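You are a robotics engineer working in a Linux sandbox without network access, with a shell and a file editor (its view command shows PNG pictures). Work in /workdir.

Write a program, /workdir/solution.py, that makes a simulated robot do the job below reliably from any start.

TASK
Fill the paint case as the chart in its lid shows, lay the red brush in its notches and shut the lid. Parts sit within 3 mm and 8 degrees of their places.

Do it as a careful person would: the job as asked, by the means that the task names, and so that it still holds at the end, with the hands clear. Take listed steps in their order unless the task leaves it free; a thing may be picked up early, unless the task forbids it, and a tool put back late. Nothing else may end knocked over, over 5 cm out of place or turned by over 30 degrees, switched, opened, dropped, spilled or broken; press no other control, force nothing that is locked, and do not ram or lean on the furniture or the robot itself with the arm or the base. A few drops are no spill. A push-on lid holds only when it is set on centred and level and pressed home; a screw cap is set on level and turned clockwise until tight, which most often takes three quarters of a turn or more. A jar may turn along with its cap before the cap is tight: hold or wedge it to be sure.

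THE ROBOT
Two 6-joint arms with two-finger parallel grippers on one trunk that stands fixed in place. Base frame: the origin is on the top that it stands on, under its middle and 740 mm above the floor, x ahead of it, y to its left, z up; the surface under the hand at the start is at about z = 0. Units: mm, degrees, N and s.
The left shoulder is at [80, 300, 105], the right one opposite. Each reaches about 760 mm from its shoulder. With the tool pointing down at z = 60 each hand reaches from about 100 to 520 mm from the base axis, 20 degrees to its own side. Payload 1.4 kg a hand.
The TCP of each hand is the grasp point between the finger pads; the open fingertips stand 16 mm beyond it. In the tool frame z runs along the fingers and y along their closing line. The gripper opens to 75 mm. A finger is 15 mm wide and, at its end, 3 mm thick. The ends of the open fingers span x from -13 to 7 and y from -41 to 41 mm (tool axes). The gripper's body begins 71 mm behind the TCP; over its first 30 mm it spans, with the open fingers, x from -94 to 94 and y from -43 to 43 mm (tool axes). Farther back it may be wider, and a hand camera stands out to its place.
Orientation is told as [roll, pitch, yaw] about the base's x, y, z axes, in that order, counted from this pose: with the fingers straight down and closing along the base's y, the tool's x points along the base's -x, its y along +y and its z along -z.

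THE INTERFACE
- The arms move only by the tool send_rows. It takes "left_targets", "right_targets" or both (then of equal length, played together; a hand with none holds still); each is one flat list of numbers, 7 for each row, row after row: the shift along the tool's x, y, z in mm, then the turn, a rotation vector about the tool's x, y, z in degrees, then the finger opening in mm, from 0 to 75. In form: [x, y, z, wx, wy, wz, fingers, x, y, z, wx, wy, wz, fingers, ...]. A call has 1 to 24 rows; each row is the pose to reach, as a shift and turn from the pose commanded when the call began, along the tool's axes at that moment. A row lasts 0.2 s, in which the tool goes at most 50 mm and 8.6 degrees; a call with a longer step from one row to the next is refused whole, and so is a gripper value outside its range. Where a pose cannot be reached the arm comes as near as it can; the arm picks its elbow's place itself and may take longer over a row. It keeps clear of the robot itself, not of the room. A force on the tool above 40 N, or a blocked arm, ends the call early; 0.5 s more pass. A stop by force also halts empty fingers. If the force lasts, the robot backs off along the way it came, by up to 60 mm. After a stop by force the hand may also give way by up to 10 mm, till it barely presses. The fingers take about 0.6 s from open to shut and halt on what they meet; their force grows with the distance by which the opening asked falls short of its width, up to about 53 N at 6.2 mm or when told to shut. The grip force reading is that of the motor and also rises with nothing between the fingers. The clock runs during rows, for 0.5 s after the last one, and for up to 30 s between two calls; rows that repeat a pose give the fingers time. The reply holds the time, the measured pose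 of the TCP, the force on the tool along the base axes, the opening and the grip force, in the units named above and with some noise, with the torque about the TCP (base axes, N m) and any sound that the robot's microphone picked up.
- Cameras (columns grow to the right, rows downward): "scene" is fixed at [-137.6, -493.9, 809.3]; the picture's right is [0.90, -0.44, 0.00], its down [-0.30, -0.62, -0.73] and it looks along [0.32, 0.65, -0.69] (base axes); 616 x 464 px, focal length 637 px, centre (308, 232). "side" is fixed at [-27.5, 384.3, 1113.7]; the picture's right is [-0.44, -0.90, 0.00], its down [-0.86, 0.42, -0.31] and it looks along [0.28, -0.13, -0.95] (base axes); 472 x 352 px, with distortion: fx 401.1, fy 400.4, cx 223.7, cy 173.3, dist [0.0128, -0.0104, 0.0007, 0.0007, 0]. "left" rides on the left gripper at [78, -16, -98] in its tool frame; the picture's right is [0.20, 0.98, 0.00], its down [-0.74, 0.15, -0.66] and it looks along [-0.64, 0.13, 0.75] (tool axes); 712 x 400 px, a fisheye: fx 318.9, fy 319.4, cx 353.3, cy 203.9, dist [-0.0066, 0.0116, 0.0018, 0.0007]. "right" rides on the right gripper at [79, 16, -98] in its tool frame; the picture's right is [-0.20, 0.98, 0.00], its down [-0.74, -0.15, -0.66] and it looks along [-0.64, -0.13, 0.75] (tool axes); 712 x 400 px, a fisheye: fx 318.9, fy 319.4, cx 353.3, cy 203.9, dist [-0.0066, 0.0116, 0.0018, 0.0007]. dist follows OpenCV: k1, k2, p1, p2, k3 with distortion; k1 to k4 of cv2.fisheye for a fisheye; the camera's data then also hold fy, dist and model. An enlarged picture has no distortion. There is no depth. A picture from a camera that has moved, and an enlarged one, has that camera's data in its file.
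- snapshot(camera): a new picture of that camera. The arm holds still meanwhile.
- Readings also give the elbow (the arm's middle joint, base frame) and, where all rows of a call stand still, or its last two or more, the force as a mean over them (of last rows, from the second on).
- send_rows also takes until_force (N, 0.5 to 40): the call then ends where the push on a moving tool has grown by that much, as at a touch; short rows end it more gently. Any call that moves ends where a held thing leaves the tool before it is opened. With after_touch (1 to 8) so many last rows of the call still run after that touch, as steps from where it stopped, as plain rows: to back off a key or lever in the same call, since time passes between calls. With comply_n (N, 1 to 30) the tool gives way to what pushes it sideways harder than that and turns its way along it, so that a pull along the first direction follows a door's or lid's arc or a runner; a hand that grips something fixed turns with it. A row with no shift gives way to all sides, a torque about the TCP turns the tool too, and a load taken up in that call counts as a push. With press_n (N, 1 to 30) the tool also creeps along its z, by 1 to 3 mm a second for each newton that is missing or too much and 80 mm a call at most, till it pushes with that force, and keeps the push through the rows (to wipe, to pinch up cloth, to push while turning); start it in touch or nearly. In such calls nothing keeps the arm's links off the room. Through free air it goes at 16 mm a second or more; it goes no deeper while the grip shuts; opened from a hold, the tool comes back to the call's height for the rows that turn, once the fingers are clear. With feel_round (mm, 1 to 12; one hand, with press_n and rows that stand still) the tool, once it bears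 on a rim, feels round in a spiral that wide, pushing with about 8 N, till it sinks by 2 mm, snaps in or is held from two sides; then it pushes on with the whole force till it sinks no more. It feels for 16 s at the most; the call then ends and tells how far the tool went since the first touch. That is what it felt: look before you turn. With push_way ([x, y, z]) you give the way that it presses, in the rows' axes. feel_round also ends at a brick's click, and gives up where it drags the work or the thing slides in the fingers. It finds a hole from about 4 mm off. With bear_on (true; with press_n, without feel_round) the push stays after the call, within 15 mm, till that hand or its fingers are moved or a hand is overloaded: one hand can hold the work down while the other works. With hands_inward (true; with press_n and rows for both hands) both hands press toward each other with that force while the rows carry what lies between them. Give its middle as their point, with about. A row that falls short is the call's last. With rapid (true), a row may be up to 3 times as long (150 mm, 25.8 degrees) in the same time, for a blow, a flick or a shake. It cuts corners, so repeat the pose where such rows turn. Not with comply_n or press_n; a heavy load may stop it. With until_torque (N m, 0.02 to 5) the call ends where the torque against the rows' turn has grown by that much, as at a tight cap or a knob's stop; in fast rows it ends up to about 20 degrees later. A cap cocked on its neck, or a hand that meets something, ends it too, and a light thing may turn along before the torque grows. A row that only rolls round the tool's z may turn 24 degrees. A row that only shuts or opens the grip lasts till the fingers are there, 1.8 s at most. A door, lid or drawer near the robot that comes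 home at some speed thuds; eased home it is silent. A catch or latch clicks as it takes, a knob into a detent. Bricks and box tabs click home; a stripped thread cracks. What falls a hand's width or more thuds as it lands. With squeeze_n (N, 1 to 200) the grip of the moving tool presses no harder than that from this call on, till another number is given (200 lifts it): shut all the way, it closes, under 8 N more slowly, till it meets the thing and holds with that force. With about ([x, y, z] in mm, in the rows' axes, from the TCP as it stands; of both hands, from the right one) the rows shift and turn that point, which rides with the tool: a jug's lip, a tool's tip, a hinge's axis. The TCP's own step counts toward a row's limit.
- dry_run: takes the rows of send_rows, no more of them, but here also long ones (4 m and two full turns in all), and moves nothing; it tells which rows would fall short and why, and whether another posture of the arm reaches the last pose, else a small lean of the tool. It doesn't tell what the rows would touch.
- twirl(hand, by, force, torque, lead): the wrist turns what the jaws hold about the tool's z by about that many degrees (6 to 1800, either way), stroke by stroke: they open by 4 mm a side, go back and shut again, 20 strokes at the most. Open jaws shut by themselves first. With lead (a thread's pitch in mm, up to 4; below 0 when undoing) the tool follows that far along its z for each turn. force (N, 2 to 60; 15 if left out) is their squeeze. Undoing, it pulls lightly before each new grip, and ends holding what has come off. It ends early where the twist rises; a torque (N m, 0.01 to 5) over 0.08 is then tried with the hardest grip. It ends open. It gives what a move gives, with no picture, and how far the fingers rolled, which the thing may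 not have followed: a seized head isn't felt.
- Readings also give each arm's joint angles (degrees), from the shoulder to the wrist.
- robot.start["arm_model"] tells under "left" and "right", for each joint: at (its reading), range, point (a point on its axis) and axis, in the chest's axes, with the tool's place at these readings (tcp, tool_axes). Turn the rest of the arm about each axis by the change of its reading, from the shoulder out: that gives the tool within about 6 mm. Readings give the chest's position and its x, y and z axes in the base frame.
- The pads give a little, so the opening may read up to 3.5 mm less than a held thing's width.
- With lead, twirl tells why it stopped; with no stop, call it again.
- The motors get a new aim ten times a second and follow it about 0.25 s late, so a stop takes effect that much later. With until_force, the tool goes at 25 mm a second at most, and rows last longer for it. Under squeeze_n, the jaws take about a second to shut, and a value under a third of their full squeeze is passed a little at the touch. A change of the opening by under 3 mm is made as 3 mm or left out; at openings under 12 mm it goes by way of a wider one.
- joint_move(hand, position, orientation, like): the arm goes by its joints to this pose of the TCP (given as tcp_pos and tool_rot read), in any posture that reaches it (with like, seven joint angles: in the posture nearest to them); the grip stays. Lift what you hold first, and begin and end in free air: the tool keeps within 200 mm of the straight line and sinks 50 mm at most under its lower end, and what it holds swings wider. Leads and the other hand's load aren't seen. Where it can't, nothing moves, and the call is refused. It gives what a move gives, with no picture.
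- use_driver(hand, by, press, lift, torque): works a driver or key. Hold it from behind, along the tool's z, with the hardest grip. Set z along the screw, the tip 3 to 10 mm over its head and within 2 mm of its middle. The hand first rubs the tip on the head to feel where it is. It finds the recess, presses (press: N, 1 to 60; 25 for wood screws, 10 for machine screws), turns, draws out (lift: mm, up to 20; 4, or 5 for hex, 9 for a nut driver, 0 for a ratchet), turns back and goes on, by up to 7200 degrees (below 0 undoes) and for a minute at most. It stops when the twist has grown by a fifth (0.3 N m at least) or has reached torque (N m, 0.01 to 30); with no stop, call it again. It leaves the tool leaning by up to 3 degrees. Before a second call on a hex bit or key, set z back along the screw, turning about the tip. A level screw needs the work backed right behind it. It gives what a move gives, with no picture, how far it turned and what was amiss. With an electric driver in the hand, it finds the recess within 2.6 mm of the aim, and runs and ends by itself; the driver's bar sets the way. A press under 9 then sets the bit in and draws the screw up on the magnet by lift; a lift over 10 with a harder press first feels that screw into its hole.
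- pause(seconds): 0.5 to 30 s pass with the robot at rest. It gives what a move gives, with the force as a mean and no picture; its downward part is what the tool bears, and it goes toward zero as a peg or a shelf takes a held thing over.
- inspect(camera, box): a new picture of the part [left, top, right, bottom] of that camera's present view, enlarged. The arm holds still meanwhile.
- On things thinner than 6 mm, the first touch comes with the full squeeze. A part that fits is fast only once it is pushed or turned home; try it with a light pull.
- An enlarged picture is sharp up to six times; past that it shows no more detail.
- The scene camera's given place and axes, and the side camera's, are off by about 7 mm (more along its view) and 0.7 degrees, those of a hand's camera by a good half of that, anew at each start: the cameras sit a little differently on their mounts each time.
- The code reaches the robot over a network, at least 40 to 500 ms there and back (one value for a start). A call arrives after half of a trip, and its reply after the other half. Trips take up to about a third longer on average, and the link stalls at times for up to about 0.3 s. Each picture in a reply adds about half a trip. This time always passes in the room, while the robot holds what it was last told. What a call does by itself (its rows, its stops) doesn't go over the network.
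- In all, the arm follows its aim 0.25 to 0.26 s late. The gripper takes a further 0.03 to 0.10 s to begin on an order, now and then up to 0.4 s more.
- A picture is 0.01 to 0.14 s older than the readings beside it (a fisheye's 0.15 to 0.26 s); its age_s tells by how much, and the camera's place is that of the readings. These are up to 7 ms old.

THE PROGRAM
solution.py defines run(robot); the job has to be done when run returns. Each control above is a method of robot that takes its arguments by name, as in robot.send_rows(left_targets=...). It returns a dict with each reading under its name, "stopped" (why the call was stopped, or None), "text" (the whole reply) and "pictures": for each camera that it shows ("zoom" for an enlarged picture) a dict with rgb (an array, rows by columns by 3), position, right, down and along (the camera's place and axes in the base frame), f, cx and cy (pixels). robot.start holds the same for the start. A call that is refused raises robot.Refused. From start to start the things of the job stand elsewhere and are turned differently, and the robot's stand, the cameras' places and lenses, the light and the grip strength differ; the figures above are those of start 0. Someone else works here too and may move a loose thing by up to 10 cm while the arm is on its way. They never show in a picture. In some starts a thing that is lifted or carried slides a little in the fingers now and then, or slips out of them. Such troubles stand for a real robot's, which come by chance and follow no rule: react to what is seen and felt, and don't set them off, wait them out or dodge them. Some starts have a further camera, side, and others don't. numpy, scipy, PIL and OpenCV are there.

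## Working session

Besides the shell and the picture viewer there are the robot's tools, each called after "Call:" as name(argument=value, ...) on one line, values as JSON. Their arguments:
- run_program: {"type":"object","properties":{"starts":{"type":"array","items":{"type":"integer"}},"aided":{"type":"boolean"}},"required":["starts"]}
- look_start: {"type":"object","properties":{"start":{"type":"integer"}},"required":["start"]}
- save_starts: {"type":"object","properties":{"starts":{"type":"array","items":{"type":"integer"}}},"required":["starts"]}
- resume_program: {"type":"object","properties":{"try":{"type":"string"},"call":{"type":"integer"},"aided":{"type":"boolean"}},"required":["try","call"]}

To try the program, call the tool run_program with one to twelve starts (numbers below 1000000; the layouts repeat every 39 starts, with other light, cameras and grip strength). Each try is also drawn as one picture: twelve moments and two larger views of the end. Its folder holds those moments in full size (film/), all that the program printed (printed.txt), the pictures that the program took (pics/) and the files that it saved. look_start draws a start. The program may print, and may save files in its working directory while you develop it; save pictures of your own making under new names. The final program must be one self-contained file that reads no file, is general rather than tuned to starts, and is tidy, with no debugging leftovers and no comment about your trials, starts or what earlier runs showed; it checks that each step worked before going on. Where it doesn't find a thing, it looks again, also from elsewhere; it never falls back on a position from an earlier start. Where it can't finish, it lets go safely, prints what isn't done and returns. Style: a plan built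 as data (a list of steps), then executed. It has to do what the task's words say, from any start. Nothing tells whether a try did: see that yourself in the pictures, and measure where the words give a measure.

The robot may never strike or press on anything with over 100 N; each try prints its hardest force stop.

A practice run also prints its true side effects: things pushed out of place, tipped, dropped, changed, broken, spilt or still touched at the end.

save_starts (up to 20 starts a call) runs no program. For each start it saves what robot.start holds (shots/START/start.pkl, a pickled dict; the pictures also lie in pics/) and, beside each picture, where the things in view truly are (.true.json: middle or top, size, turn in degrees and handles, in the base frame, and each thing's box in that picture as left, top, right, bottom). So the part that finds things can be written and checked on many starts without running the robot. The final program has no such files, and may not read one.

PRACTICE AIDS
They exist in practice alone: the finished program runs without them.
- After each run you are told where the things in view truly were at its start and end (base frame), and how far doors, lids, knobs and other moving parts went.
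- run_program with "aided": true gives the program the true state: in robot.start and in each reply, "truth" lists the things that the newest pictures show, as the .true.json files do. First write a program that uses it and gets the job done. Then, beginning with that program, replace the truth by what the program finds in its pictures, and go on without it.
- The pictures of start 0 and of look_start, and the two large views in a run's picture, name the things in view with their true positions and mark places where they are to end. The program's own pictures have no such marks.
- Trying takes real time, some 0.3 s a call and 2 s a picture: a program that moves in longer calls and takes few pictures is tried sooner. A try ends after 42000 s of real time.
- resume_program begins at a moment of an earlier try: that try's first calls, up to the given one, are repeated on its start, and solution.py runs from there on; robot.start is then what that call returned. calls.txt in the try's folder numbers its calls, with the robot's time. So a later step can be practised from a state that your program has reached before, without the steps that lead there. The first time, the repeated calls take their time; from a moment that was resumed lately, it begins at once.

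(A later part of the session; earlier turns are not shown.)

```bash
cd /workdir; cat src/52_parts.py src/60_job.py
```

```text
# ---------------------------------------------------------------------------
# The parts that are moved
# ---------------------------------------------------------------------------

def colour_gap(a, b, shade=0.28):
    """How unlike two colours are, in standard deviations; shade may dim either by a share, and gloss may pale it."""
    a, b = np.broadcast_arrays(np.maximum(a, 0) + 0.1, np.maximum(b, 0) + 0.1)
    middle = np.sqrt(a * b)
    causes = np.stack([(1 - 0.1 / middle) * np.asarray(shade)[..., None], 0.055 / middle], -1)
    spread = causes @ np.swapaxes(causes, -1, -2) + np.eye(3) * (0.035 + 0.008 / middle[..., None]) ** 2
    d = np.log(a / b)[..., None]
    return np.sqrt((d * np.linalg.solve(spread, d)).sum((-1, -2)))


def is_white(colour):
    return colour.min() > 0.68


def best_colour(readings, sharp_enough):
    """The median of (sharpness, colour) readings, in which the sharp ones count most."""
    sharpness, colours = map(np.array, zip(*readings))
    return colours[np.argmin(norm(colours[:, None] - colours) @ np.minimum(sharpness, sharp_enough) ** 2)]


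@dataclass
class Grip:
    """tool is the tool's frame in a part's as the fingers come down, squared that after the pads have turned the part."""
    tool: np.ndarray
    squared: np.ndarray
    width: float
    opening: float
    liking: float


@cache
def grip_frame(heading, pitch, lowest, aside=0.0, lean=0.0):
    """A tool frame with the pads' ends over the origin, or aside of it, and the fingers' lowest corner at a height."""
    r = rot(2, heading) @ rot(0, lean) @ rot(1, pitch) @ TOOL_DOWN
    corners = np.array([(TIP_FRONT, 0, TIP_Z), (TIP_BACK, 0, TIP_Z), (-13, 0, 6)]) @ r.T
    x, y, _ = r @ (-1, 0, 12) + rot(2, heading) @ (aside, 0, 0)
    return frame(r, (-x, -y, lowest - corners[:, 2].min()))


GAPE, NARROW_GAPE = 16.0, 7.0
PITCHES = (-50, -40, -30, -20, -10, 0, 10, 20, 30, 40)


@dataclass(eq=False)
class Pan:
    """pose is None while a hand holds it; doubt tells how far off it may be."""
    pose: np.ndarray
    doubt: float
    readings: list = field(default_factory=list)
    seen: int = 0

    NAME, SQUEEZE, MIDDLE = "pan", 30, PAN_MIDDLE
    BALLS = balls(grid((-12, 0, 12), (-18, 0, 18), (0, 15)), 0)
    block = staticmethod(pan_block)

    @property
    def colour(self):
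        return best_colour(self.readings, CLOSE)

    @property
    def stands(self):
        """Whether it is upright on the table."""
        return self.pose is not None and self.pose[2, 3] < 1.5 and tilt_of(self.pose) < 1

    @property
    def tumbled(self):
        return stance_of(self.pose) != UPRIGHT

    @classmethod
    def bottom(cls, pose):
        return apply(pose, cls.BALLS[:, :3])[:, 2].min()

    @staticmethod
    def on_table(pose):
        stance = STANCES[stance_of(pose)]
        return level(pose @ inv(stance)) @ stance

    def edges(self, eye):
        return pan_edges(eye, not is_white(self.colour))

    def unlike(self, colours):
        """How unlike each of the colours its readings are on the whole."""
        sharpness, seen = map(np.array, zip(*self.readings))
        gaps = colour_gap(colours[:, None], seen, np.where(sharpness > CLOSE, 0.15, 0.28))
        return np.sqrt(np.average(np.minimum(gaps, 8) ** 2, 1, np.minimum(sharpness, 2) ** 2))

    def grips(self, pose):
        """Grips from above, whichever way up it is; across its length is best."""
        stance = STANCES[stance_of(pose)]
        x, y, z = np.abs(stance[:3, :3]) @ PAN
        depth, gapes = (8.0, [GAPE]) if self.bottom(pose) < 1.5 else (6.5, [NARROW_GAPE, GAPE])
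        return [Grip(*[inv(stance) @ grip_frame(heading, pitch, z - depth)] * 2, width, width + gape,
                     -2 * (width < y) - 0.06 * abs(pitch - 5) - 4 * (pitch > 30) - 0.3 * (max(gapes) - gape))
                for heading, width in ((0, y), (90, x), (180, y), (270, x)) for pitch in PITCHES for gape in gapes]

    def makeshift_grips(self):
        """Off-centre, leaning and skew grips, good enough to get a pan out of a tight place."""
        ways = [way for way in grid((0, 1, -1), (0, 1, -1), (0, 1, -1, 1.8, -1.8)) if not (way[0] and way[2])]
        return [Grip(grip_frame(heading + 15 * skew, pitch, 7.0 - abs(lean), aside * (15 - width / 4), lean * 340 / width),
                     grip_frame(heading, pitch, 7.0), width, width + 12 + 3 * abs(lean) + 6 * abs(skew),
                     -2 - 0.04 * abs(pitch) - abs(aside) - 1.5 * abs(lean) - 4 * abs(skew))
                for heading, width in zip((0, 90, 180, 270), PAN[[1, 0, 1, 0]])
                for pitch in PITCHES for aside, lean, skew in ways if not self.tumbled]

    @classmethod
    def ways_to_lie(cls, pose):
        """Frames over the origin, and their likings, at which to let go a pan that is now posed so.

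        A hand can roll a tumbled one by a little less than a quarter turn; from there it falls on the next face.
        """
        stance = stance_of(pose)
        if stance == UPRIGHT:
            return HERE[None], [0.0]
        rolled = [frame(rot(axis, tilt)) @ STANCES[goal] for axis in (0, 1) for tilt in (-20, 20)
                  for goal in ((ON_ITS_SIDE, ON_ITS_SIDE + 1) if stance == UPSIDE_DOWN else (UPRIGHT,))]
        return np.array([STANCES[stance]] + [shift(z=-cls.bottom(way)) @ way for way in rolled]), [-30.0] + [0.0] * len(rolled)

    def locate(self, picture):
        """Its fit in a close picture, the same way round as it was thought to be; or None."""
        return (self.stands or self.doubt <= 10) and self.fit_near(picture) or self.fit_round(picture)

    def fit_round(self, picture):
        middle = shift(*apply(self.pose, PAN_MIDDLE))
        guesses = middle @ moves(10, 5, 20, 20) @ inv(middle) @ self.pose
        rating, fit = max((rate_fallen_pan(picture, guess, self.colour) for guess in guesses), key=lambda pair: pair[0])
        return fit if rating > 0.45 else None

    def fit_near(self, picture):
        stages = [moves(9, 3, 10, 5), moves(2, 1, 4, 2)] if self.stands else []
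        guesses = [self.pose, *seek(lambda poses: likeness(picture, poses, PAN_MARKS, PAN_SOLID)[0], self.pose, stages)]
        nearer = frame(p=np.outer((0, 4, -4), unit(picture.pose[:3, 3] - self.pose[:3, 3])))
        fits = [fit_pan(picture, guess, slack, (5, 5, 5, 3, 3, 4))
                for pose in guesses for guess in nearer @ pose for slack in (2.5, 4.5)]
        return max(filter(None, fits), key=lambda fit: fit.share * fit.found, default=None)


@dataclass(eq=False)
class Brush:
    """Its x runs from the middle toward the bristles."""
    pose: np.ndarray
    doubt: float

    NAME, SQUEEZE, MIDDLE = "brush", 20, (0, 0, 0)
    BALLS = balls(line((-74, 0, 0), (74, 0, 0), 12), BRUSH_RADIUS)
    block, edges, tumbled = staticmethod(brush_block), staticmethod(brush_edges), False

    @staticmethod
    def on_table(pose):
        return level(pose, BRUSH_RADIUS)

    @staticmethod
    def ways_to_lie(_):
        return shift(z=BRUSH_RADIUS + 1.5)[None], [0.0]

    def grips(self, pose, places=(-15, 0, 15)):
        """Being round, it can be taken off its rest by leaning fingers."""
        z = pose[2, 3]
        lowest, width = -min(5.0, z - 0.8), 2 * BRUSH_RADIUS
        opening = width + (NARROW_GAPE if z == LAID_Z else GAPE)
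        squares = [(shift(x) @ grip_frame(heading, pitch, lowest), -0.06 * abs(pitch) - 0.1 * abs(x))
                   for heading in (0, 180) for pitch in PITCHES for x in places]
        return [Grip(frame(rot(0, lean)) @ square, square, width, opening + abs(lean) / 6, liking - 0.12 * abs(lean))
                for square, liking in squares for lean in ((0, 17, -17, 34, -34) if z == REST_Z else (0,))]

    def makeshift_grips(self):
        return self.grips(self.pose, (-24, 24))

    def locate(self, picture):
        """Its fit in a close picture, or None. Off its rest it may lie aslant on something."""
        guesses = [seek(lambda poses: likeness(picture, poses, BRUSH_MARKS)[0], picture.at_height(self.pose, z),
                        [moves(12, 2, 6, 2), moves(2, 1, 1, 1)])[0] for z in (25.0, REST_Z, 11.0, BRUSH_RADIUS)]
        slants = frame(rot(1, np.array([0.0] if self.pose[2, 3] == REST_Z else [0, 6, -6])))
        fits = [fit_brush(picture, guess @ slant, 4.5, 4.0) for guess in guesses for slant in slants]
        return max(filter(None, fits), key=lambda fit: fit.found * fit.share, default=None)


class Load:
    """A part in a hand. gripped is its frame in the tool's as the pads squared it, held that as last seen."""

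    SLIPS = shift(z=12) @ from_vector(grid((0, -4, 4), (0,), (0, 4, 8), (0,), (0, -12, 12), (0,))) @ shift(z=-12)

    def __init__(self, part, seen, width):
        self.part, self.width, self.setbacks = part, width, 0
        self.closing = np.abs(seen[1, :3]) == np.abs(seen[1, :3]).max()
        axis = seen[:3, :3] @ self.closing
        square = Rotation.from_rotvec(np.cross(axis * np.sign(axis[1]), (0, 1, 0))).as_matrix()
        self.gripped = self.held = frame(square @ seen[:3, :3], seen[:3, 3])
        self.held[1, 3] -= apply(self.held, part.MIDDLE)[1]

    def balls(self):
        return np.column_stack([apply(self.held, self.part.BALLS[:, :3]), self.part.BALLS[:, 3]])

    def find(self, picture, tool):
        """See how the part sits now. Between the pads it can only slide along them and turn about the closing line."""
        def fit(guess, slide, turn):
            spread = np.r_[np.where(self.closing, 0.4, slide), np.where(self.closing, turn, 0.7)]
            return fit_edges(picture, tool @ guess, self.part.edges, reaches(picture, tool, 2.0), spread)

        def rating(slid):
            change = to_vector(inv(tool @ self.gripped) @ slid.pose)
            return slid.share - 0.01 * norm(change[:3]) - 0.005 * norm(change[3:])

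        best = fit(self.gripped, 0.7, 1.0)
        if best.share < 0.8:
            slipped = max((fit(slip @ self.gripped, 3.0, 6.0) for slip in self.SLIPS), key=rating)
            dbg('  load %.2f/%d slipped %.2f/%d' % (best.share, best.shown, slipped.share, slipped.shown), to_vector(inv(tool @ self.gripped) @ slipped.pose))  #D
            if rating(slipped) > best.share + 0.06 and slipped.found > best.found and slipped.share > 0.5:
                best, self.gripped = slipped, inv(tool) @ slipped.pose
        if best.share < 0.42:
            raise Awkward(f"the {self.part.NAME} is not seen in the hand")
        self.held = inv(tool) @ best.pose


# ---------------------------------------------------------------------------
# Getting about and looking round
# ---------------------------------------------------------------------------

def other(side):
    return "right" if side == "left" else "left"


def shifted(before, after, period=360):
    return norm(before[:2, 3] - after[:2, 3]) > 16 or abs(wrap(yaw_of(before) - yaw_of(after), period)) > 9


class Rig:
    """The two arms and the cameras in the scene."""

    def __init__(self, robot):
        self.robot, self.rng = robot, np.random.default_rng(0)
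        self.reckoning = Reckoning()
        self.arms = {side: Arm(robot, side, self.reckoning) for side in SIDE}
        self.scene = Scene([arm.shadow() for arm in self.arms.values()] + [block(HERE, (-50, -50, 0), (50, 50, 1))])
        self.fixed = {name: Picture(data) for name, data in robot.start["pictures"].items() if name not in SIDE}

    def space(self, arm, opening, without=None, other_at=None, loaded=True):
        """The room for an arm; other_at is a tool frame at which to imagine the other arm."""
        mate = self.arms[other(arm.side)]
        return Space(arm, self.scene.obstacles(without), opening, arm.load_balls() if loaded else None,
                     mate.balls(other_at))

    def travel(self, arm, goal, opening=None, wary=False):
        """Go to a tool frame by a clear way. If wary, stop short of it to see that the case has stayed put."""
        opening = arm.opening if opening is None else opening
        way = self.space(arm, arm.width if arm.load else max(opening, arm.opening)).way(arm.aim, goal, self.rng)
        if way is None:
            arm.spoilt.append(goal)
            raise Blocked(f"no clear way for the {arm.side} arm")
        pace = 2.0 if arm.load else 3.5
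        far = np.flatnonzero(norm(way[:, :3, 3] - goal[:3, 3]) > 90)
        if wary and len(far) > 3:
            arm.move(way[:far[-1] + 1], opening, pace)
            case, way = self.scene.case, way[far[-1] + 1:]
            self.glance(arm)
            if shifted(case, self.scene.case):
                raise Moved("the case")
        arm.move(way, opening, pace)

    def berth(self, arm):
        """A place near its own base where an arm is out of the way."""
        space = Space(arm, self.scene.obstacles(), OPEN)
        out = SIDE[arm.side]
        tools = space.tools([(bearing * out, radius, z, 0, pitch, 0) for bearing in (30, 10, -10, -30)
                             for radius in (190, 240) for z, pitch in ((130, -10), (205, -25))])
        return tools[np.argmax(np.minimum(space.gaps(tools), 20) - 0.1 * np.arange(len(tools)))]

    def go_to_berth(self, arm):
        berth = self.berth(arm)
        if norm(arm.aim[:3, 3] - berth[:3, 3]) > 10 or norm(to_vector(inv(arm.aim) @ berth)[3:]) > 5:
            self.travel(arm, berth)

    def park(self, arm):
        """Take an arm to its berth; if the other one is in the way, that goes to its own first."""
        mate = self.arms[other(arm.side)]
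        try:
            self.go_to_berth(arm)
        except Blocked:
            if mate.at_lid is not None:
                raise
            self.go_to_berth(mate)
            self.go_to_berth(arm)

    def hide_robot(self, picture, looking=None):
        for arm in self.arms.values():
            centres, radii = arm.balls()
            count = sum(map(len, LINK_BALLS[:2])) if arm is looking else len(radii)
            picture.hide_balls(centres[:count], np.maximum(radii[:count], 9))
        for post in POSTS:
            centres = line(post.a, post.b, 20)
            picture.hide_balls(centres, np.full(len(centres), post.radius))
        return picture

    def glance(self, arm):
        """Take in a wide picture from a hand's camera."""
        picture = self.hide_robot(arm.glance(), arm)
        if arm.load:
            arm.hide_load(picture, 6.0)
        return picture, self.scene.take_in(picture, arm)

    def zoom_fixed(self, name, middle, reach):
        """Take in a fixed camera's enlarged picture of a square on the table, if that is in its view."""
        lens = self.fixed[name]
        pixels = lens.pixels(middle + grid((-reach, reach), (-reach, reach), (0, 30)))
        low, high = np.clip(pixels.min(0), 0, lens.size), np.clip(pixels.max(0), 0, lens.size)
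        if (high - low).min() > 25 and np.abs(pixels).max() < 5000:
            zoom = self.robot.inspect(camera=name, box=np.r_[low, high].astype(int).tolist())["pictures"]["zoom"]
            self.scene.take_in(self.hide_robot(Picture(zoom, lens.gain)))

    def scan_fixed(self):
        """Go over the table with the fixed cameras wherever something may still be hiding."""
        for name, lens in self.fixed.items():
            picture = self.hide_robot(Picture(self.robot.snapshot(camera=name)["pictures"][name], lens.gain))
            self.scene.take_in(picture)
            tiles = list(grid((20, 290, 540), (-420, -140, 140, 420), (0,)))
            while tiles and not self.scene.complete():
                places, weights = self.scene.hiding_places()
                weights = weights * picture.shows(picture.pixels(places)) * (self.scene.table.at(
                    self.scene.table.to_edge, places) > 0) * in_sight(places, picture.pose[:3, 3], self.scene.lid_blocks())
                gains = [weights @ (np.abs(places - tile)[:, :2].max(1) < 150) for tile in tiles]
                if max(gains) < 1.0:
                    break
                self.zoom_fixed(name, tiles.pop(int(np.argmax(gains))), 175)

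    def view(self, places, weights, normal=(0, 0, 1), least=0.5, sides=tuple(SIDE), near=330, square=0.6):
        """Move a hand to where its camera sees most of the places, and take that in. Gives the arm, or None.

        A place counts in full from within `near`, if the line of sight's cosines to its normal and to the camera's axis
        are about as high as `square`.
        """
        if len(places) > 350:
            chosen = self.rng.choice(len(places), 350, p=weights / weights.sum())
            places, weights = places[chosen], np.full(350, weights.sum() / 350)
        offers = []
        for arm in (self.arms[side] for side in sides if not self.arms[side].load and self.arms[side].at_lid is None):
            space = self.space(arm, OPEN)
            options = self.rng.uniform((-130, 130, 70, -118, -60, -40), (130, 620, 330, 118, 15, 40), (4000, 6))
            options = options[space.room(space.tools(options)) > 6]
            cameras = space.tools(options) @ arm.mount
            way = cameras[:, None, :3, 3] - places
            worth = (arm.lens.shows(arm.lens.project(apply(inv(cameras), places)), 30) * ramp(norm(way), 2 * near, near)
                     * ramp((unit(way) * normal).sum(-1), square - 0.4, square)
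                     * ramp(-(unit(way) * cameras[:, None, :3, 2]).sum(-1), square - 0.5, square - 0.1)
                     * in_sight(places, cameras[:, None, :3, 3], self.scene.lid_blocks()[:1])) @ weights
            rating = worth / (1 + space.length(options, space.coordinates(arm.aim)) / 2500)
            best = np.argsort(-rating)[:200]
            best = best[(space.gaps(space.tools(options[best])) > 18) & (worth[best] > least)]
            offers += [(rating[k], arm, space, space.tools(options[k])) for k in best[:3]]
        for _, arm, space, tool in sorted(offers, key=lambda offer: -offer[0]):
            way = space.way(arm.aim, tool, self.rng)
            if way is not None:
                arm.move(way, OPEN, pace=3.5)
                self.glance(arm)
                return arm
        return None

    def look_where_it_fell(self):
        """Look closely, from one side after another, round the place where a part was lost."""
        scene = self.scene
        for n in range(7):
            if scene.fallen is None or scene.complete():
                break
            middle, steps = scene.fallen.pose[:3, 3] * (1, 1, 0), np.linspace(-1, 1, 5) * (50 + 15 * n)
            normal = rot(2, 137 * n) @ rot(1, 22) @ (0, 0, 1)
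            arm = self.view(middle + grid(steps, steps, (15,)), np.ones(25), normal, near=230, square=0.95)
            for half_width in (130, 200) if arm else ():
                if isinstance(scene.fallen, Pan):
                    picture = self.hide_robot(arm.look(middle, half_width), arm)
                    scene.track_fallen_pan(picture, max(0.78 - 0.06 * n, 0.52))
        scene.missed, scene.fallen = scene.fallen or scene.missed, None

    def look_again(self, found):
        """Search afresh for something that is not where it was."""
        scene = self.scene
        scene.table.unseen = np.maximum(scene.table.unseen, 0.15)
        self.scan_fixed()
        self.search(found, 8)
        if not found():
            scene.fallen, scene.missed = scene.missed, None
            self.look_where_it_fell()

    def search(self, found, views):
        for _ in range(views):
            if found() or not self.view(*self.scene.hiding_places()):
                break
```

```bash
cd /workdir; cat src/62_carry.py
```

```text
# ---------------------------------------------------------------------------
# Choosing how to move a part
# ---------------------------------------------------------------------------

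STANDOFF, LOOKING_HEIGHT = (60.0, 35.0), 16.0


@dataclass
class Move:
    rating: float
    arm: Arm
    grip: Grip
    goal: np.ndarray


def rate_stops(space, tools, reserve=1.0):
    """How well a hand can come down to each tool frame, by its clearance and its joints' room; -inf if not at all."""
    stops = np.array([shift(z=z) @ tools for z in (0.0, 7.0, STANDOFF[-1])])
    room = space.room(stops).min(0)
    ratings = np.full(len(tools), -np.inf)
    worth = np.flatnonzero(room > 2.5 + 1.5 * reserve)
    if len(worth):
        down, low, high = space.gaps(stops[:, worth]).reshape(3, -1)
        gap = np.minimum(low, high)
        reach = norm(tools[worth, :2, 3] - arm_base(space.side)[:2])
        rating = np.minimum(gap, 9) + 0.4 * np.minimum(room[worth], 14) - 0.008 * reach - 2 * np.maximum(4 - gap, 0)
        ratings[worth] = np.where(np.minimum(down + 1.2, gap) > 1.5 * reserve, rating - space.dislike(tools[worth]), -np.inf)
    return ratings


def release_opening(width):
    """Between two seated pans of a row, and beside the brush, the fingers have little room."""
    return width + (12.0 if width == PAN[1] else NARROW_GAPE)


def free_arms(rig):
    """Each arm that may pick something up, with where the other one will be meanwhile."""
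    for arm in rig.arms.values():
        mate = rig.arms[other(arm.side)]
        if arm.at_lid is None:
            yield arm, rig.berth(mate) if mate.at_lid is None else mate.at_lid


def rate_grips(rig, arm, other_at, part, grips, poses, letting_go=False):
    """For each grip and each pose of the part, how well the hand can stand there."""
    openings = np.array([release_opening(grip.width) if letting_go else grip.opening for grip in grips])
    tools = np.reshape([grip.squared if letting_go else grip.tool for grip in grips], (-1, 1, 4, 4))
    tools = np.reshape(poses, (1, -1, 4, 4)) @ tools
    ratings = np.zeros(tools.shape[:2])
    for opening in set(openings):
        some = tools[openings == opening]
        space = rig.space(arm, opening, part, other_at, loaded=False)
        ratings[openings == opening] = scored(partial(rate_stops, space), some.reshape(-1, 4, 4), 300).reshape(some.shape[:2])
    return ratings


def best_first(ratings, things):
    return [(ratings[k], things[k]) for k in np.argsort(-ratings) if ratings[k] > -np.inf]


def ways_to_pick(rig, part, makeshift=False):
    """For each free arm: the other arm's place, and the rated grips by which it can take the part, best first."""
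    grips = part.grips(part.pose) + (part.makeshift_grips() if makeshift else [])
    tools = shift(z=LOOKING_HEIGHT) @ part.pose @ np.array([grip.tool for grip in grips])
    for arm, other_at in free_arms(rig):
        hidden = ~in_sight(np.tile(part.pose[:3, 3], (len(grips), 1)), (tools @ arm.mount)[:, :3, 3], rig.scene.lid_blocks())
        ratings = rate_grips(rig, arm, other_at, part, grips, part.pose)[:, 0] + [grip.liking for grip in grips]
        yield arm, other_at, best_first(ratings - 8 * hidden, grips)


def best_grip(rig, part, makeshift=False):
    return max((rated[0][0] for _, _, rated in ways_to_pick(rig, part, makeshift) if rated), default=-np.inf)


def best_move(rig, part, goals, likings=0.0, most_grips=99, makeshift=False):
    """The best way in which one hand can bring a part to one of the goals, or None."""
    found = []
    for arm, other_at, rated in ways_to_pick(rig, part, makeshift):
        if rated and len(goals):
            picks, grips = zip(*rated[:most_grips])
            ratings = np.c_[list(picks)] + rate_grips(rig, arm, other_at, part, grips, goals, letting_go=True) + likings
            i, j = np.unravel_index(ratings.argmax(), ratings.shape)
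            found += [Move(ratings[i, j], arm, grips[i], goals[j])] if ratings[i, j] > -np.inf else []
    return max(found, key=lambda move: move.rating, default=None)


def free_spots(rig, part, pose, count=100):
    """Frames, and their likings, at which to let a part that is posed so go on bare table, well away from everything."""
    scene, table = rig.scene, rig.scene.table
    x, y, yaw = rig.rng.uniform((100, -450, 0), (520, 450, 360), (2000, 3)).T
    spots = frame(rot(2, yaw), np.column_stack([x, y, 0 * x]))
    points = apply(spots, part.BALLS[::2, :3])
    gaps = [o.distance(points) for o in scene.low_blocks(part) + FOOT_PLATES]
    gaps += [o.distance(points) - 50 for o in POSTS + [table]] + [table.at(table.to_edge, points) - 50]
    gaps += [o.distance(points + (0, 0, z)) - 45 for o in lid_blocks(scene.case, LID_OPEN) for z in (0, 150)]
    spots = spots[(np.min(gaps, (0, 2)) > 24) & table.at(table.bare, spots[:, :3, 3])]
    distances = norm(spots[:, :3, 3] - (pose[:3, 3] + (280, 0, 0)) / 2)
    spots = spots[np.argsort(distances * rig.rng.uniform(0.3, 1, len(spots)))[:count]]
    stances, likings = part.ways_to_lie(pose)
    return (spots[:, None] @ stances).reshape(-1, 4, 4), np.tile(likings, len(spots))


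def move_aside(rig, part, goals=None):
    """A move to a free spot, or None. If there are goals, one more move has to bring the part to one of them."""
    if part.tumbled:
        return best_move(rig, part, *free_spots(rig, part, part.pose, 40))
    spots, likings = free_spots(rig, part, part.pose)
    if goals is not None:
        grips, onward = part.grips(part.on_table(part.pose)), np.full(len(spots), -np.inf)
        for arm, other_at in free_arms(rig):
            ratings = rate_grips(rig, arm, other_at, part, grips, goals, letting_go=True).max(1)
            for rating, grip in best_first(ratings + [grip.liking for grip in grips], grips)[:8]:
                onward = np.maximum(onward, rating + rate_grips(rig, arm, other_at, part, [grip], spots)[0])
        spots, likings = spots[onward > -np.inf], 1.5 * onward[onward > -np.inf]
    return best_move(rig, part, spots, likings, 6, makeshift=best_grip(rig, part) < 4)


# ---------------------------------------------------------------------------
# Picking up and putting down
# ---------------------------------------------------------------------------

def raised(rig, arm, tool, opening, heights, without=None):
    """The tool frame lifted by the first of the heights that leaves it room."""
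    tools = np.array([shift(z=z) @ tool for z in heights])
    space = rig.space(arm, opening, without)
    room = np.minimum(space.gaps(tools), 2 * space.room(tools))
    return tools[np.argmax(np.minimum(room, 10) - 0.01 * np.arange(len(tools)))]


def look_closely(rig, arm, part):
    """Measure a lying part from near by; gives its frame as this hand sees it."""
    picture = arm.look(apply(part.pose, (0, 0, 8)), 145 if isinstance(part, Pan) else 260)
    fit = part.locate(picture)
    if fit is None:
        rig.scene.lose(part, part.pose)
        raise Moved(f"the {part.NAME}")
    if isinstance(part, Pan):
        colour = pan_colour(picture, fit.pose) if stance_of(fit.pose) == UPRIGHT else None
        dbg('colour', np.array2string(colour, precision=2) if colour is not None else None, np.array2string(part.colour, precision=2), picture.sharpness(fit.pose[:3, 3]))  #D
        part.readings += [] if colour is None else [(picture.sharpness(fit.pose[:3, 3]), colour)]
        if part.stands:
            arm.learn(picture, fit, is_case=False)
    return fit.pose


def pick(rig, part, move, still_wanted=lambda: True):
    arm, grip, scene = move.arm, move.grip, rig.scene
    mate, opening = rig.arms[other(arm.side)], grip.opening
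    if mate.at_lid is None:
        rig.park(mate)
    planned, case = part.pose, scene.case
    rig.travel(arm, raised(rig, arm, planned @ grip.tool, opening, STANDOFF), opening, wary=near_lid(scene, planned))
    rig.glance(arm)
    if part not in scene.pans + [scene.brush] or shifted(planned, part.pose, 180) or not still_wanted():
        raise Moved(f"the {part.NAME}")
    if shifted(case, scene.case):
        raise Moved("the case")
    if abs(wrap(yaw_of(part.pose) - yaw_of(planned))) > 90:
        if isinstance(part, Brush):
            raise Moved("the brush")
        part.pose = part.pose @ HALF_TURN
    if part.doubt > 10:
        pose = look_closely(rig, arm, part)
        part.pose, part.doubt = level(pose, part.pose[2, 3]) if tilt_of(part.pose) < 1 else pose, 5.0
        turn = norm(to_vector(inv(planned) @ part.pose)[3:])
        gap = rig.space(arm, opening, part).gaps(part.pose @ grip.tool)[0]
        if gap < -1.5 or 25 < turn < 155:
            raise Moved(f"the {part.NAME}")
    arm.settle(shift(z=LOOKING_HEIGHT) @ part.pose @ grip.tool)
    pose = look_closely(rig, arm, part)
    dbg('close', to_vector(inv(part.pose) @ pose), arm.offsets)  #D
    if not still_wanted():
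        raise Setback("the pan is not of the colour that it seemed")
    aim = pose @ grip.tool @ inv(arm.tool) @ arm.aim
    arm.settle(shift(z=LOOKING_HEIGHT) @ aim)
    arm.move(aim, pace=0.6)
    dbg('down', to_vector(inv(pose @ grip.tool) @ arm.tool))  #D
    arm.move(opening=0, squeeze_n=part.SQUEEZE)
    if not grip.width - 4 < arm.width < max(grip.width + 2, opening - 8):
        arm.move(opening=opening)
        raise Setback(f"the fingers did not close on the {part.NAME}")
    arm.load = Load(part, inv(arm.tool) @ pose, arm.width)
    scene.take_up(part)
    arm.move(raised(rig, arm, arm.aim, arm.width, (33.0, 25.0)), pace=1.2)


def near_lid(scene, pose):
    return min(box.distance(pose[:3, 3] + (0, 0, 100)) for box in scene.lid_blocks()) < 170


def look_at_load(arm, measure=True):
    """A close picture with the held part marked as hidden in it, after finding anew how that sits in the fingers."""
    load = arm.load
    picture = arm.look(arm.tool[:3, 3], 190 if isinstance(load.part, Pan) else 260)
    if measure:
        load.find(picture, arm.tool)
    arm.hide_load(picture, 0.7)
    return picture


def let_go(rig, arm, opening):
    """Open the fingers and lift them clear."""
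    load, arm.load = arm.load, None
    load.part.pose, load.part.doubt = arm.tool @ load.held, 12.0
    arm.move(opening=opening)
    arm.move([shift(z=12) @ arm.aim, raised(rig, arm, arm.aim, opening, (32.0, 24.0))], pace=0.8)


def places_to_set_down(rig, arm):
    """Frames on free spots for the held part; tipped about the fingers' closing line, if it cannot be held level."""
    load, space = arm.load, rig.space(arm, arm.width + GAPE, loaded=False)
    level_spots, likings = free_spots(rig, load.part, arm.tool @ load.held, 200)
    for tilt in (0, 15, -15, 30, -30):
        spots = level_spots @ frame(rot(load.closing.argmax(), tilt))
        before, after = (apply(poses, load.part.BALLS[:, :3])[..., 2].min(-1) for poses in (level_spots, spots))
        spots[:, 2, 3] += before - after
        tools = shift(z=1) @ spots @ inv(load.held)
        ratings = scored(partial(rate_stops, space), tools) + likings - 0.02 * norm(tools[:, :3, 3] - arm.tool[:3, 3])
        yield from (spot for _, spot in best_first(ratings, spots)[:20:5])


def set_down(rig, arm, *wanted):
    """Stand the held part on the table: at a wanted frame if the way there is clear, else on any free spot."""
    for goal in itertools.chain(wanted, places_to_set_down(rig, arm)):
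        with suppress(Blocked):
            rig.travel(arm, raised(rig, arm, goal @ inv(arm.load.held), arm.width, (33.0, 25.0)))
            break
    else:
        raise Setback(f"there is no free spot for the {arm.load.part.NAME}")
    with suppress(Awkward):
        look_at_load(arm)
    part, held = arm.load.part, arm.load.held
    arm.move(shift(z=5) @ goal @ inv(held), pace=0.8)
    arm.lower(held[:3, 3], goal[2, 3] - 1.0, np.array([0, 0, 1.0]))
    let_go(rig, arm, arm.width + GAPE)
    part.pose = part.on_table(part.pose)
    rig.glance(arm)


def put_aside(rig, part, move):
    pick(rig, part, move)
    set_down(rig, move.arm, move.goal)


# ---------------------------------------------------------------------------
# Putting parts into the case
# ---------------------------------------------------------------------------

def measure_case(rig, arm, picture):
    """The case's frame as this hand sees it in a close picture."""
    scene = rig.scene
    fit = find_case(picture, scene.case[None], NEAR_STAGES, scene.filled, scene.lid)
    if fit is None:
        raise Moved("the case")
    arm.learn(picture, fit, is_case=True)
    scene.place_case(fit.pose, 4.0)
    return fit.pose


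def approach(rig, arm, goals):
    """Bring the held part over the one of the goals (in the case's frame) that suits its grip, and give that goal."""
    scene, held = rig.scene, arm.load.held
    rig.park(rig.arms[other(arm.side)])
    ratings = rate_stops(rig.space(arm, arm.width + 3, loaded=False), shift(z=2) @ scene.case @ goals @ inv(held), 0)
    if ratings.max() == -np.inf:
        raise Awkward(f"the {arm.load.part.NAME} cannot be put in as it is held")
    goal, case = goals[ratings.argmax()], scene.case
    rig.travel(arm, raised(rig, arm, case @ goal @ inv(held), arm.width, (30.0, 24.0)), wary=True)
    rig.glance(arm)
    if shifted(case, scene.case):
        raise Moved("the case")
    return goal


def settle_load(rig, arm, aim, *way):
    """A part that has slid in the fingers may call for a pose that the hand cannot take."""
    if rig.space(arm, arm.width, loaded=False).gaps(aim)[0] < -6:
        raise Awkward(f"the {arm.load.part.NAME} cannot be put in as it is held")
    arm.settle(aim, *way)


class Seating:
    """A held pan on its way into a well, which leaves it only half a millimetre a side.

    The pan is tilted, its low corner dipped into the well and slid into the well's corner; then it can go down.
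    gaps are from the low corner to the well's two walls, height is that corner's over the tray.
    """

    TILT, HOVER_GAP, DIP = (4.5, 6.0), 3.0, -1.6

    def __init__(self, rig, arm, well):
        self.rig, self.arm, self.mouth = rig, arm, shift(*WELLS[well], TRAY_Z)
        self.place = rig.scene.case @ self.mouth
        self.signs = max(grid((1, -1), (1, -1)), key=self.rate_corner)
        self.measure()

    @property
    def corner(self):
        return np.r_[self.signs * PAN[:2] / 2, 0]

    def rate_corner(self, signs):
        """The corner toward the arm's base is best, unless the tilted hand would come near the lid."""
        self.signs, arm = signs, self.arm
        tool = self.place @ self.posed(self.HOVER_GAP, 8.0) @ inv(arm.load.gripped)
        space = self.rig.space(arm, arm.width, loaded=False)
        return min(space.gaps(tool)[0], space.room(tool), 5) + 0.8 * signs @ np.sign(apply(inv(self.place), arm_base(arm.side))[:2])

    def measure(self, sunk=False):
        """A sunk pan's lower edges are hidden, so its place in the hand is then taken as it was."""
        arm = self.arm
        self.place = measure_case(self.rig, arm, look_at_load(arm, not sunk)) @ self.mouth
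        self.pan = inv(self.place) @ arm.tool @ arm.load.held
        low = apply(self.pan, self.corner)
        self.gaps, self.height = WELL_HALF - self.signs * low[:2], low[2]
        dbg('gaps', self.gaps, 'h %.1f' % low[2], 'pan', to_vector(self.pan), 'held', to_vector(arm.load.held)[:3], 'sunk' * sunk)  #D

    def posed(self, gaps, height, tilt=1.0):
        r = rot(1, self.TILT[1] * tilt * self.signs[0]) @ rot(0, -self.TILT[0] * tilt * self.signs[1])
        return frame(r, np.r_[self.signs * (np.array(WELL_HALF) - gaps), height]) @ shift(*-self.corner)

    def aim_for(self, pan):
        """The aim that moves the pan from where it was measured to this frame."""
        return self.place @ pan @ inv(self.place @ self.pan) @ self.arm.aim

    def hover(self):
        for n in range(7):
            wanted = self.posed(self.HOVER_GAP, 4.0 if self.height < 12 else 6.0)
            aim = between(self.arm.aim, self.aim_for(wanted), [1.0 if n < 2 else 0.7])[0]
            settle_load(self.rig, self.arm, aim, self.place[:3, :3] @ np.r_[3 * self.signs, -6])
            self.measure()
            turn = to_vector(inv(wanted) @ self.pan)[3:]
            if (np.abs(self.gaps - self.HOVER_GAP).max() < 1.8 and 1 < self.height < 9
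                    and abs(turn[2]) < 0.6 and norm(turn) < 1.8):
                break

    def slide(self):
        """Whether the low corner got into the well's corner. A gap that pushes do not close is put down to the eye."""
        up = self.place[:3, 2]
        self.arm.lower(apply(self.arm.load.held, self.corner), self.place[:3, 3] @ up + self.DIP, up)
        step, seen = np.r_[self.signs * (self.gaps + 2.8), 0], [np.inf] * 2
        for n in range(5):
            self.arm.move(shift(*self.place[:3, :3] @ step) @ self.arm.aim, pace=0.2)
            self.measure(sunk=True)
            seen.append(self.gaps)
            if self.gaps.min() < (-2.2 if self.height < -1.0 else -0.9):
                break
            if (self.gaps < np.where(seen[n] - self.gaps < 0.3, 3.0, 0.75 + 0.15 * n)).all() and self.height < -0.6:
                return True
            step = np.r_[self.signs * (self.gaps + 0.8) * (self.gaps > 0.6), np.clip(self.DIP - self.height, -2, 1)]
        return False

    def sink(self):
        """Whether the pan went down, as far as the fingertips let it."""
        self.arm.move([self.aim_for(self.posed(self.gaps, -4.5, 0.8)), self.aim_for(self.posed(self.gaps + 1, -7, 0.1))],
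                      pace=0.25)
        self.measure(sunk=True)
        tips = apply(inv(self.arm.load.held), grid((TIP_FRONT, TIP_BACK), (0,), (TIP_Z,)))[:, 2].min()
        return self.pan[2, 3] < -np.clip(tips - 2.5, 0.8, 2.5) and np.abs(self.pan[:2, 3]).max() < 3.0


def seat_pan(rig, arm, well):
    if approach(rig, arm, well_goals(well))[0, 0] < 0:
        arm.load.gripped = arm.load.gripped @ HALF_TURN
    for _ in range(4):
        seating = Seating(rig, arm, well)
        seating.hover()
        if seating.slide() and seating.sink():
            break
        arm.move(shift(z=14) @ arm.tool, pace=0.5)
    else:
        raise Awkward("the pan did not go into its well")
    part = arm.load.part
    let_go(rig, arm, release_opening(PAN[np.abs(arm.load.held[1, :2]).argmax()]))
    confirm_seat(rig, arm, part, well)


def confirm_seat(rig, arm, pan, well):
    """See that the pan sits in its well, and that those beside it still do."""
    scene = rig.scene
    scene.seat(pan, well)
    picture = arm.look(apply(scene.case, SEATS[well, :3, 3]), 190)
    try:
        case = measure_case(rig, arm, picture)
    except Moved:
        scene.unseat(well, SEATS[well])
        raise
    for k in list(scene.filled):
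        top = apply(case @ SEATS[k], loop(*PAN[:2] / 2, PAN[2], 4))
        if k == well or picture.shows(picture.pixels(top)).all() and picture.sharpness(top).mean() > 2.4:
            pose = find_lodged_pan(picture, case, SEATS[k])
            dbg('lodged', k, None if pose is None else to_vector(inv(SEATS[k]) @ pose))  #D
            if pose is not None and not sits(pose, SEATS[k]):
                scene.unseat(k, pose)
            elif pose is None and k == well:
                scene.lose(scene.filled.pop(k), scene.case @ SEATS[k])
    if well not in scene.filled:
        raise Setback("the pan does not sit in its well")


def lay_in_notches(rig, arm):
    scene, brush = rig.scene, arm.load.part
    goal = approach(rig, arm, BRUSH_GOALS)
    height = 14.0
    for _ in range(8):
        place = measure_case(rig, arm, look_at_load(arm)) @ goal
        off = inv(place) @ arm.tool @ arm.load.held
        ends = apply(off, [(-NOTCH_X, 0, 0), (NOTCH_X, 0, 0)])
        dbg('brush off', to_vector(off), 'held', to_vector(arm.load.held)[:3])  #D
        if abs(off[0, 3]) < 1.2 and np.abs(ends[:, 1]).max() < 1.5 and np.ptp(ends[:, 2]) < 2.5 and off[2, 3] < 11:
            break
        upright = frame(rot(0, np.degrees(np.arctan2(off[2, 1], off[2, 2]))), (0, 0, height))
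        settle_load(rig, arm, place @ upright @ inv(place @ off) @ arm.aim)
        height = 8.5
    arm.lower(arm.load.held[:3, 3], (place[:3, 3] + 0.5 * place[:3, 2]) @ place[:3, 2], place[:3, 2])
    let_go(rig, arm, release_opening(2 * BRUSH_RADIUS))
    brush.pose = scene.case @ goal
    confirm_brush(rig, arm)


def confirm_brush(rig, arm):
    scene, brush = rig.scene, rig.scene.brush
    picture = arm.look(brush.pose[:3, 3], 260)
    fit = brush.locate(picture)
    if fit is None:
        scene.lose(brush, brush.pose)
        raise Setback("the brush is not seen in its notches")
    seen, hidden = inv(picture.pose) @ fit.pose, picture.hidden.copy()
    picture.hide(apply(seen, brush_block(HERE, 1.0).corners()))
    case, picture.hidden = measure_case(rig, arm, picture), hidden
    free = inv(case) @ picture.pose @ seen
    fit = fit_brush(picture, case @ level(free, LAID_Z), 3.0, 0.3)
    laid = free if fit is None else inv(case) @ fit.pose
    brush.pose = scene.case @ level(laid, LAID_Z)
    dbg('laid', to_vector(free), to_vector(laid))  #D
    scene.brush_laid = (norm(laid[:2, 3] - (0, NOTCH_Y)) < 2.2 and abs(yaw_of(laid)) < 3
                        and abs(free[2, 3] - LAID_Z) < 4 and tilt_of(free) < 3.5)
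    if not scene.brush_laid:
        raise Setback("the brush does not lie right in its notches")
```

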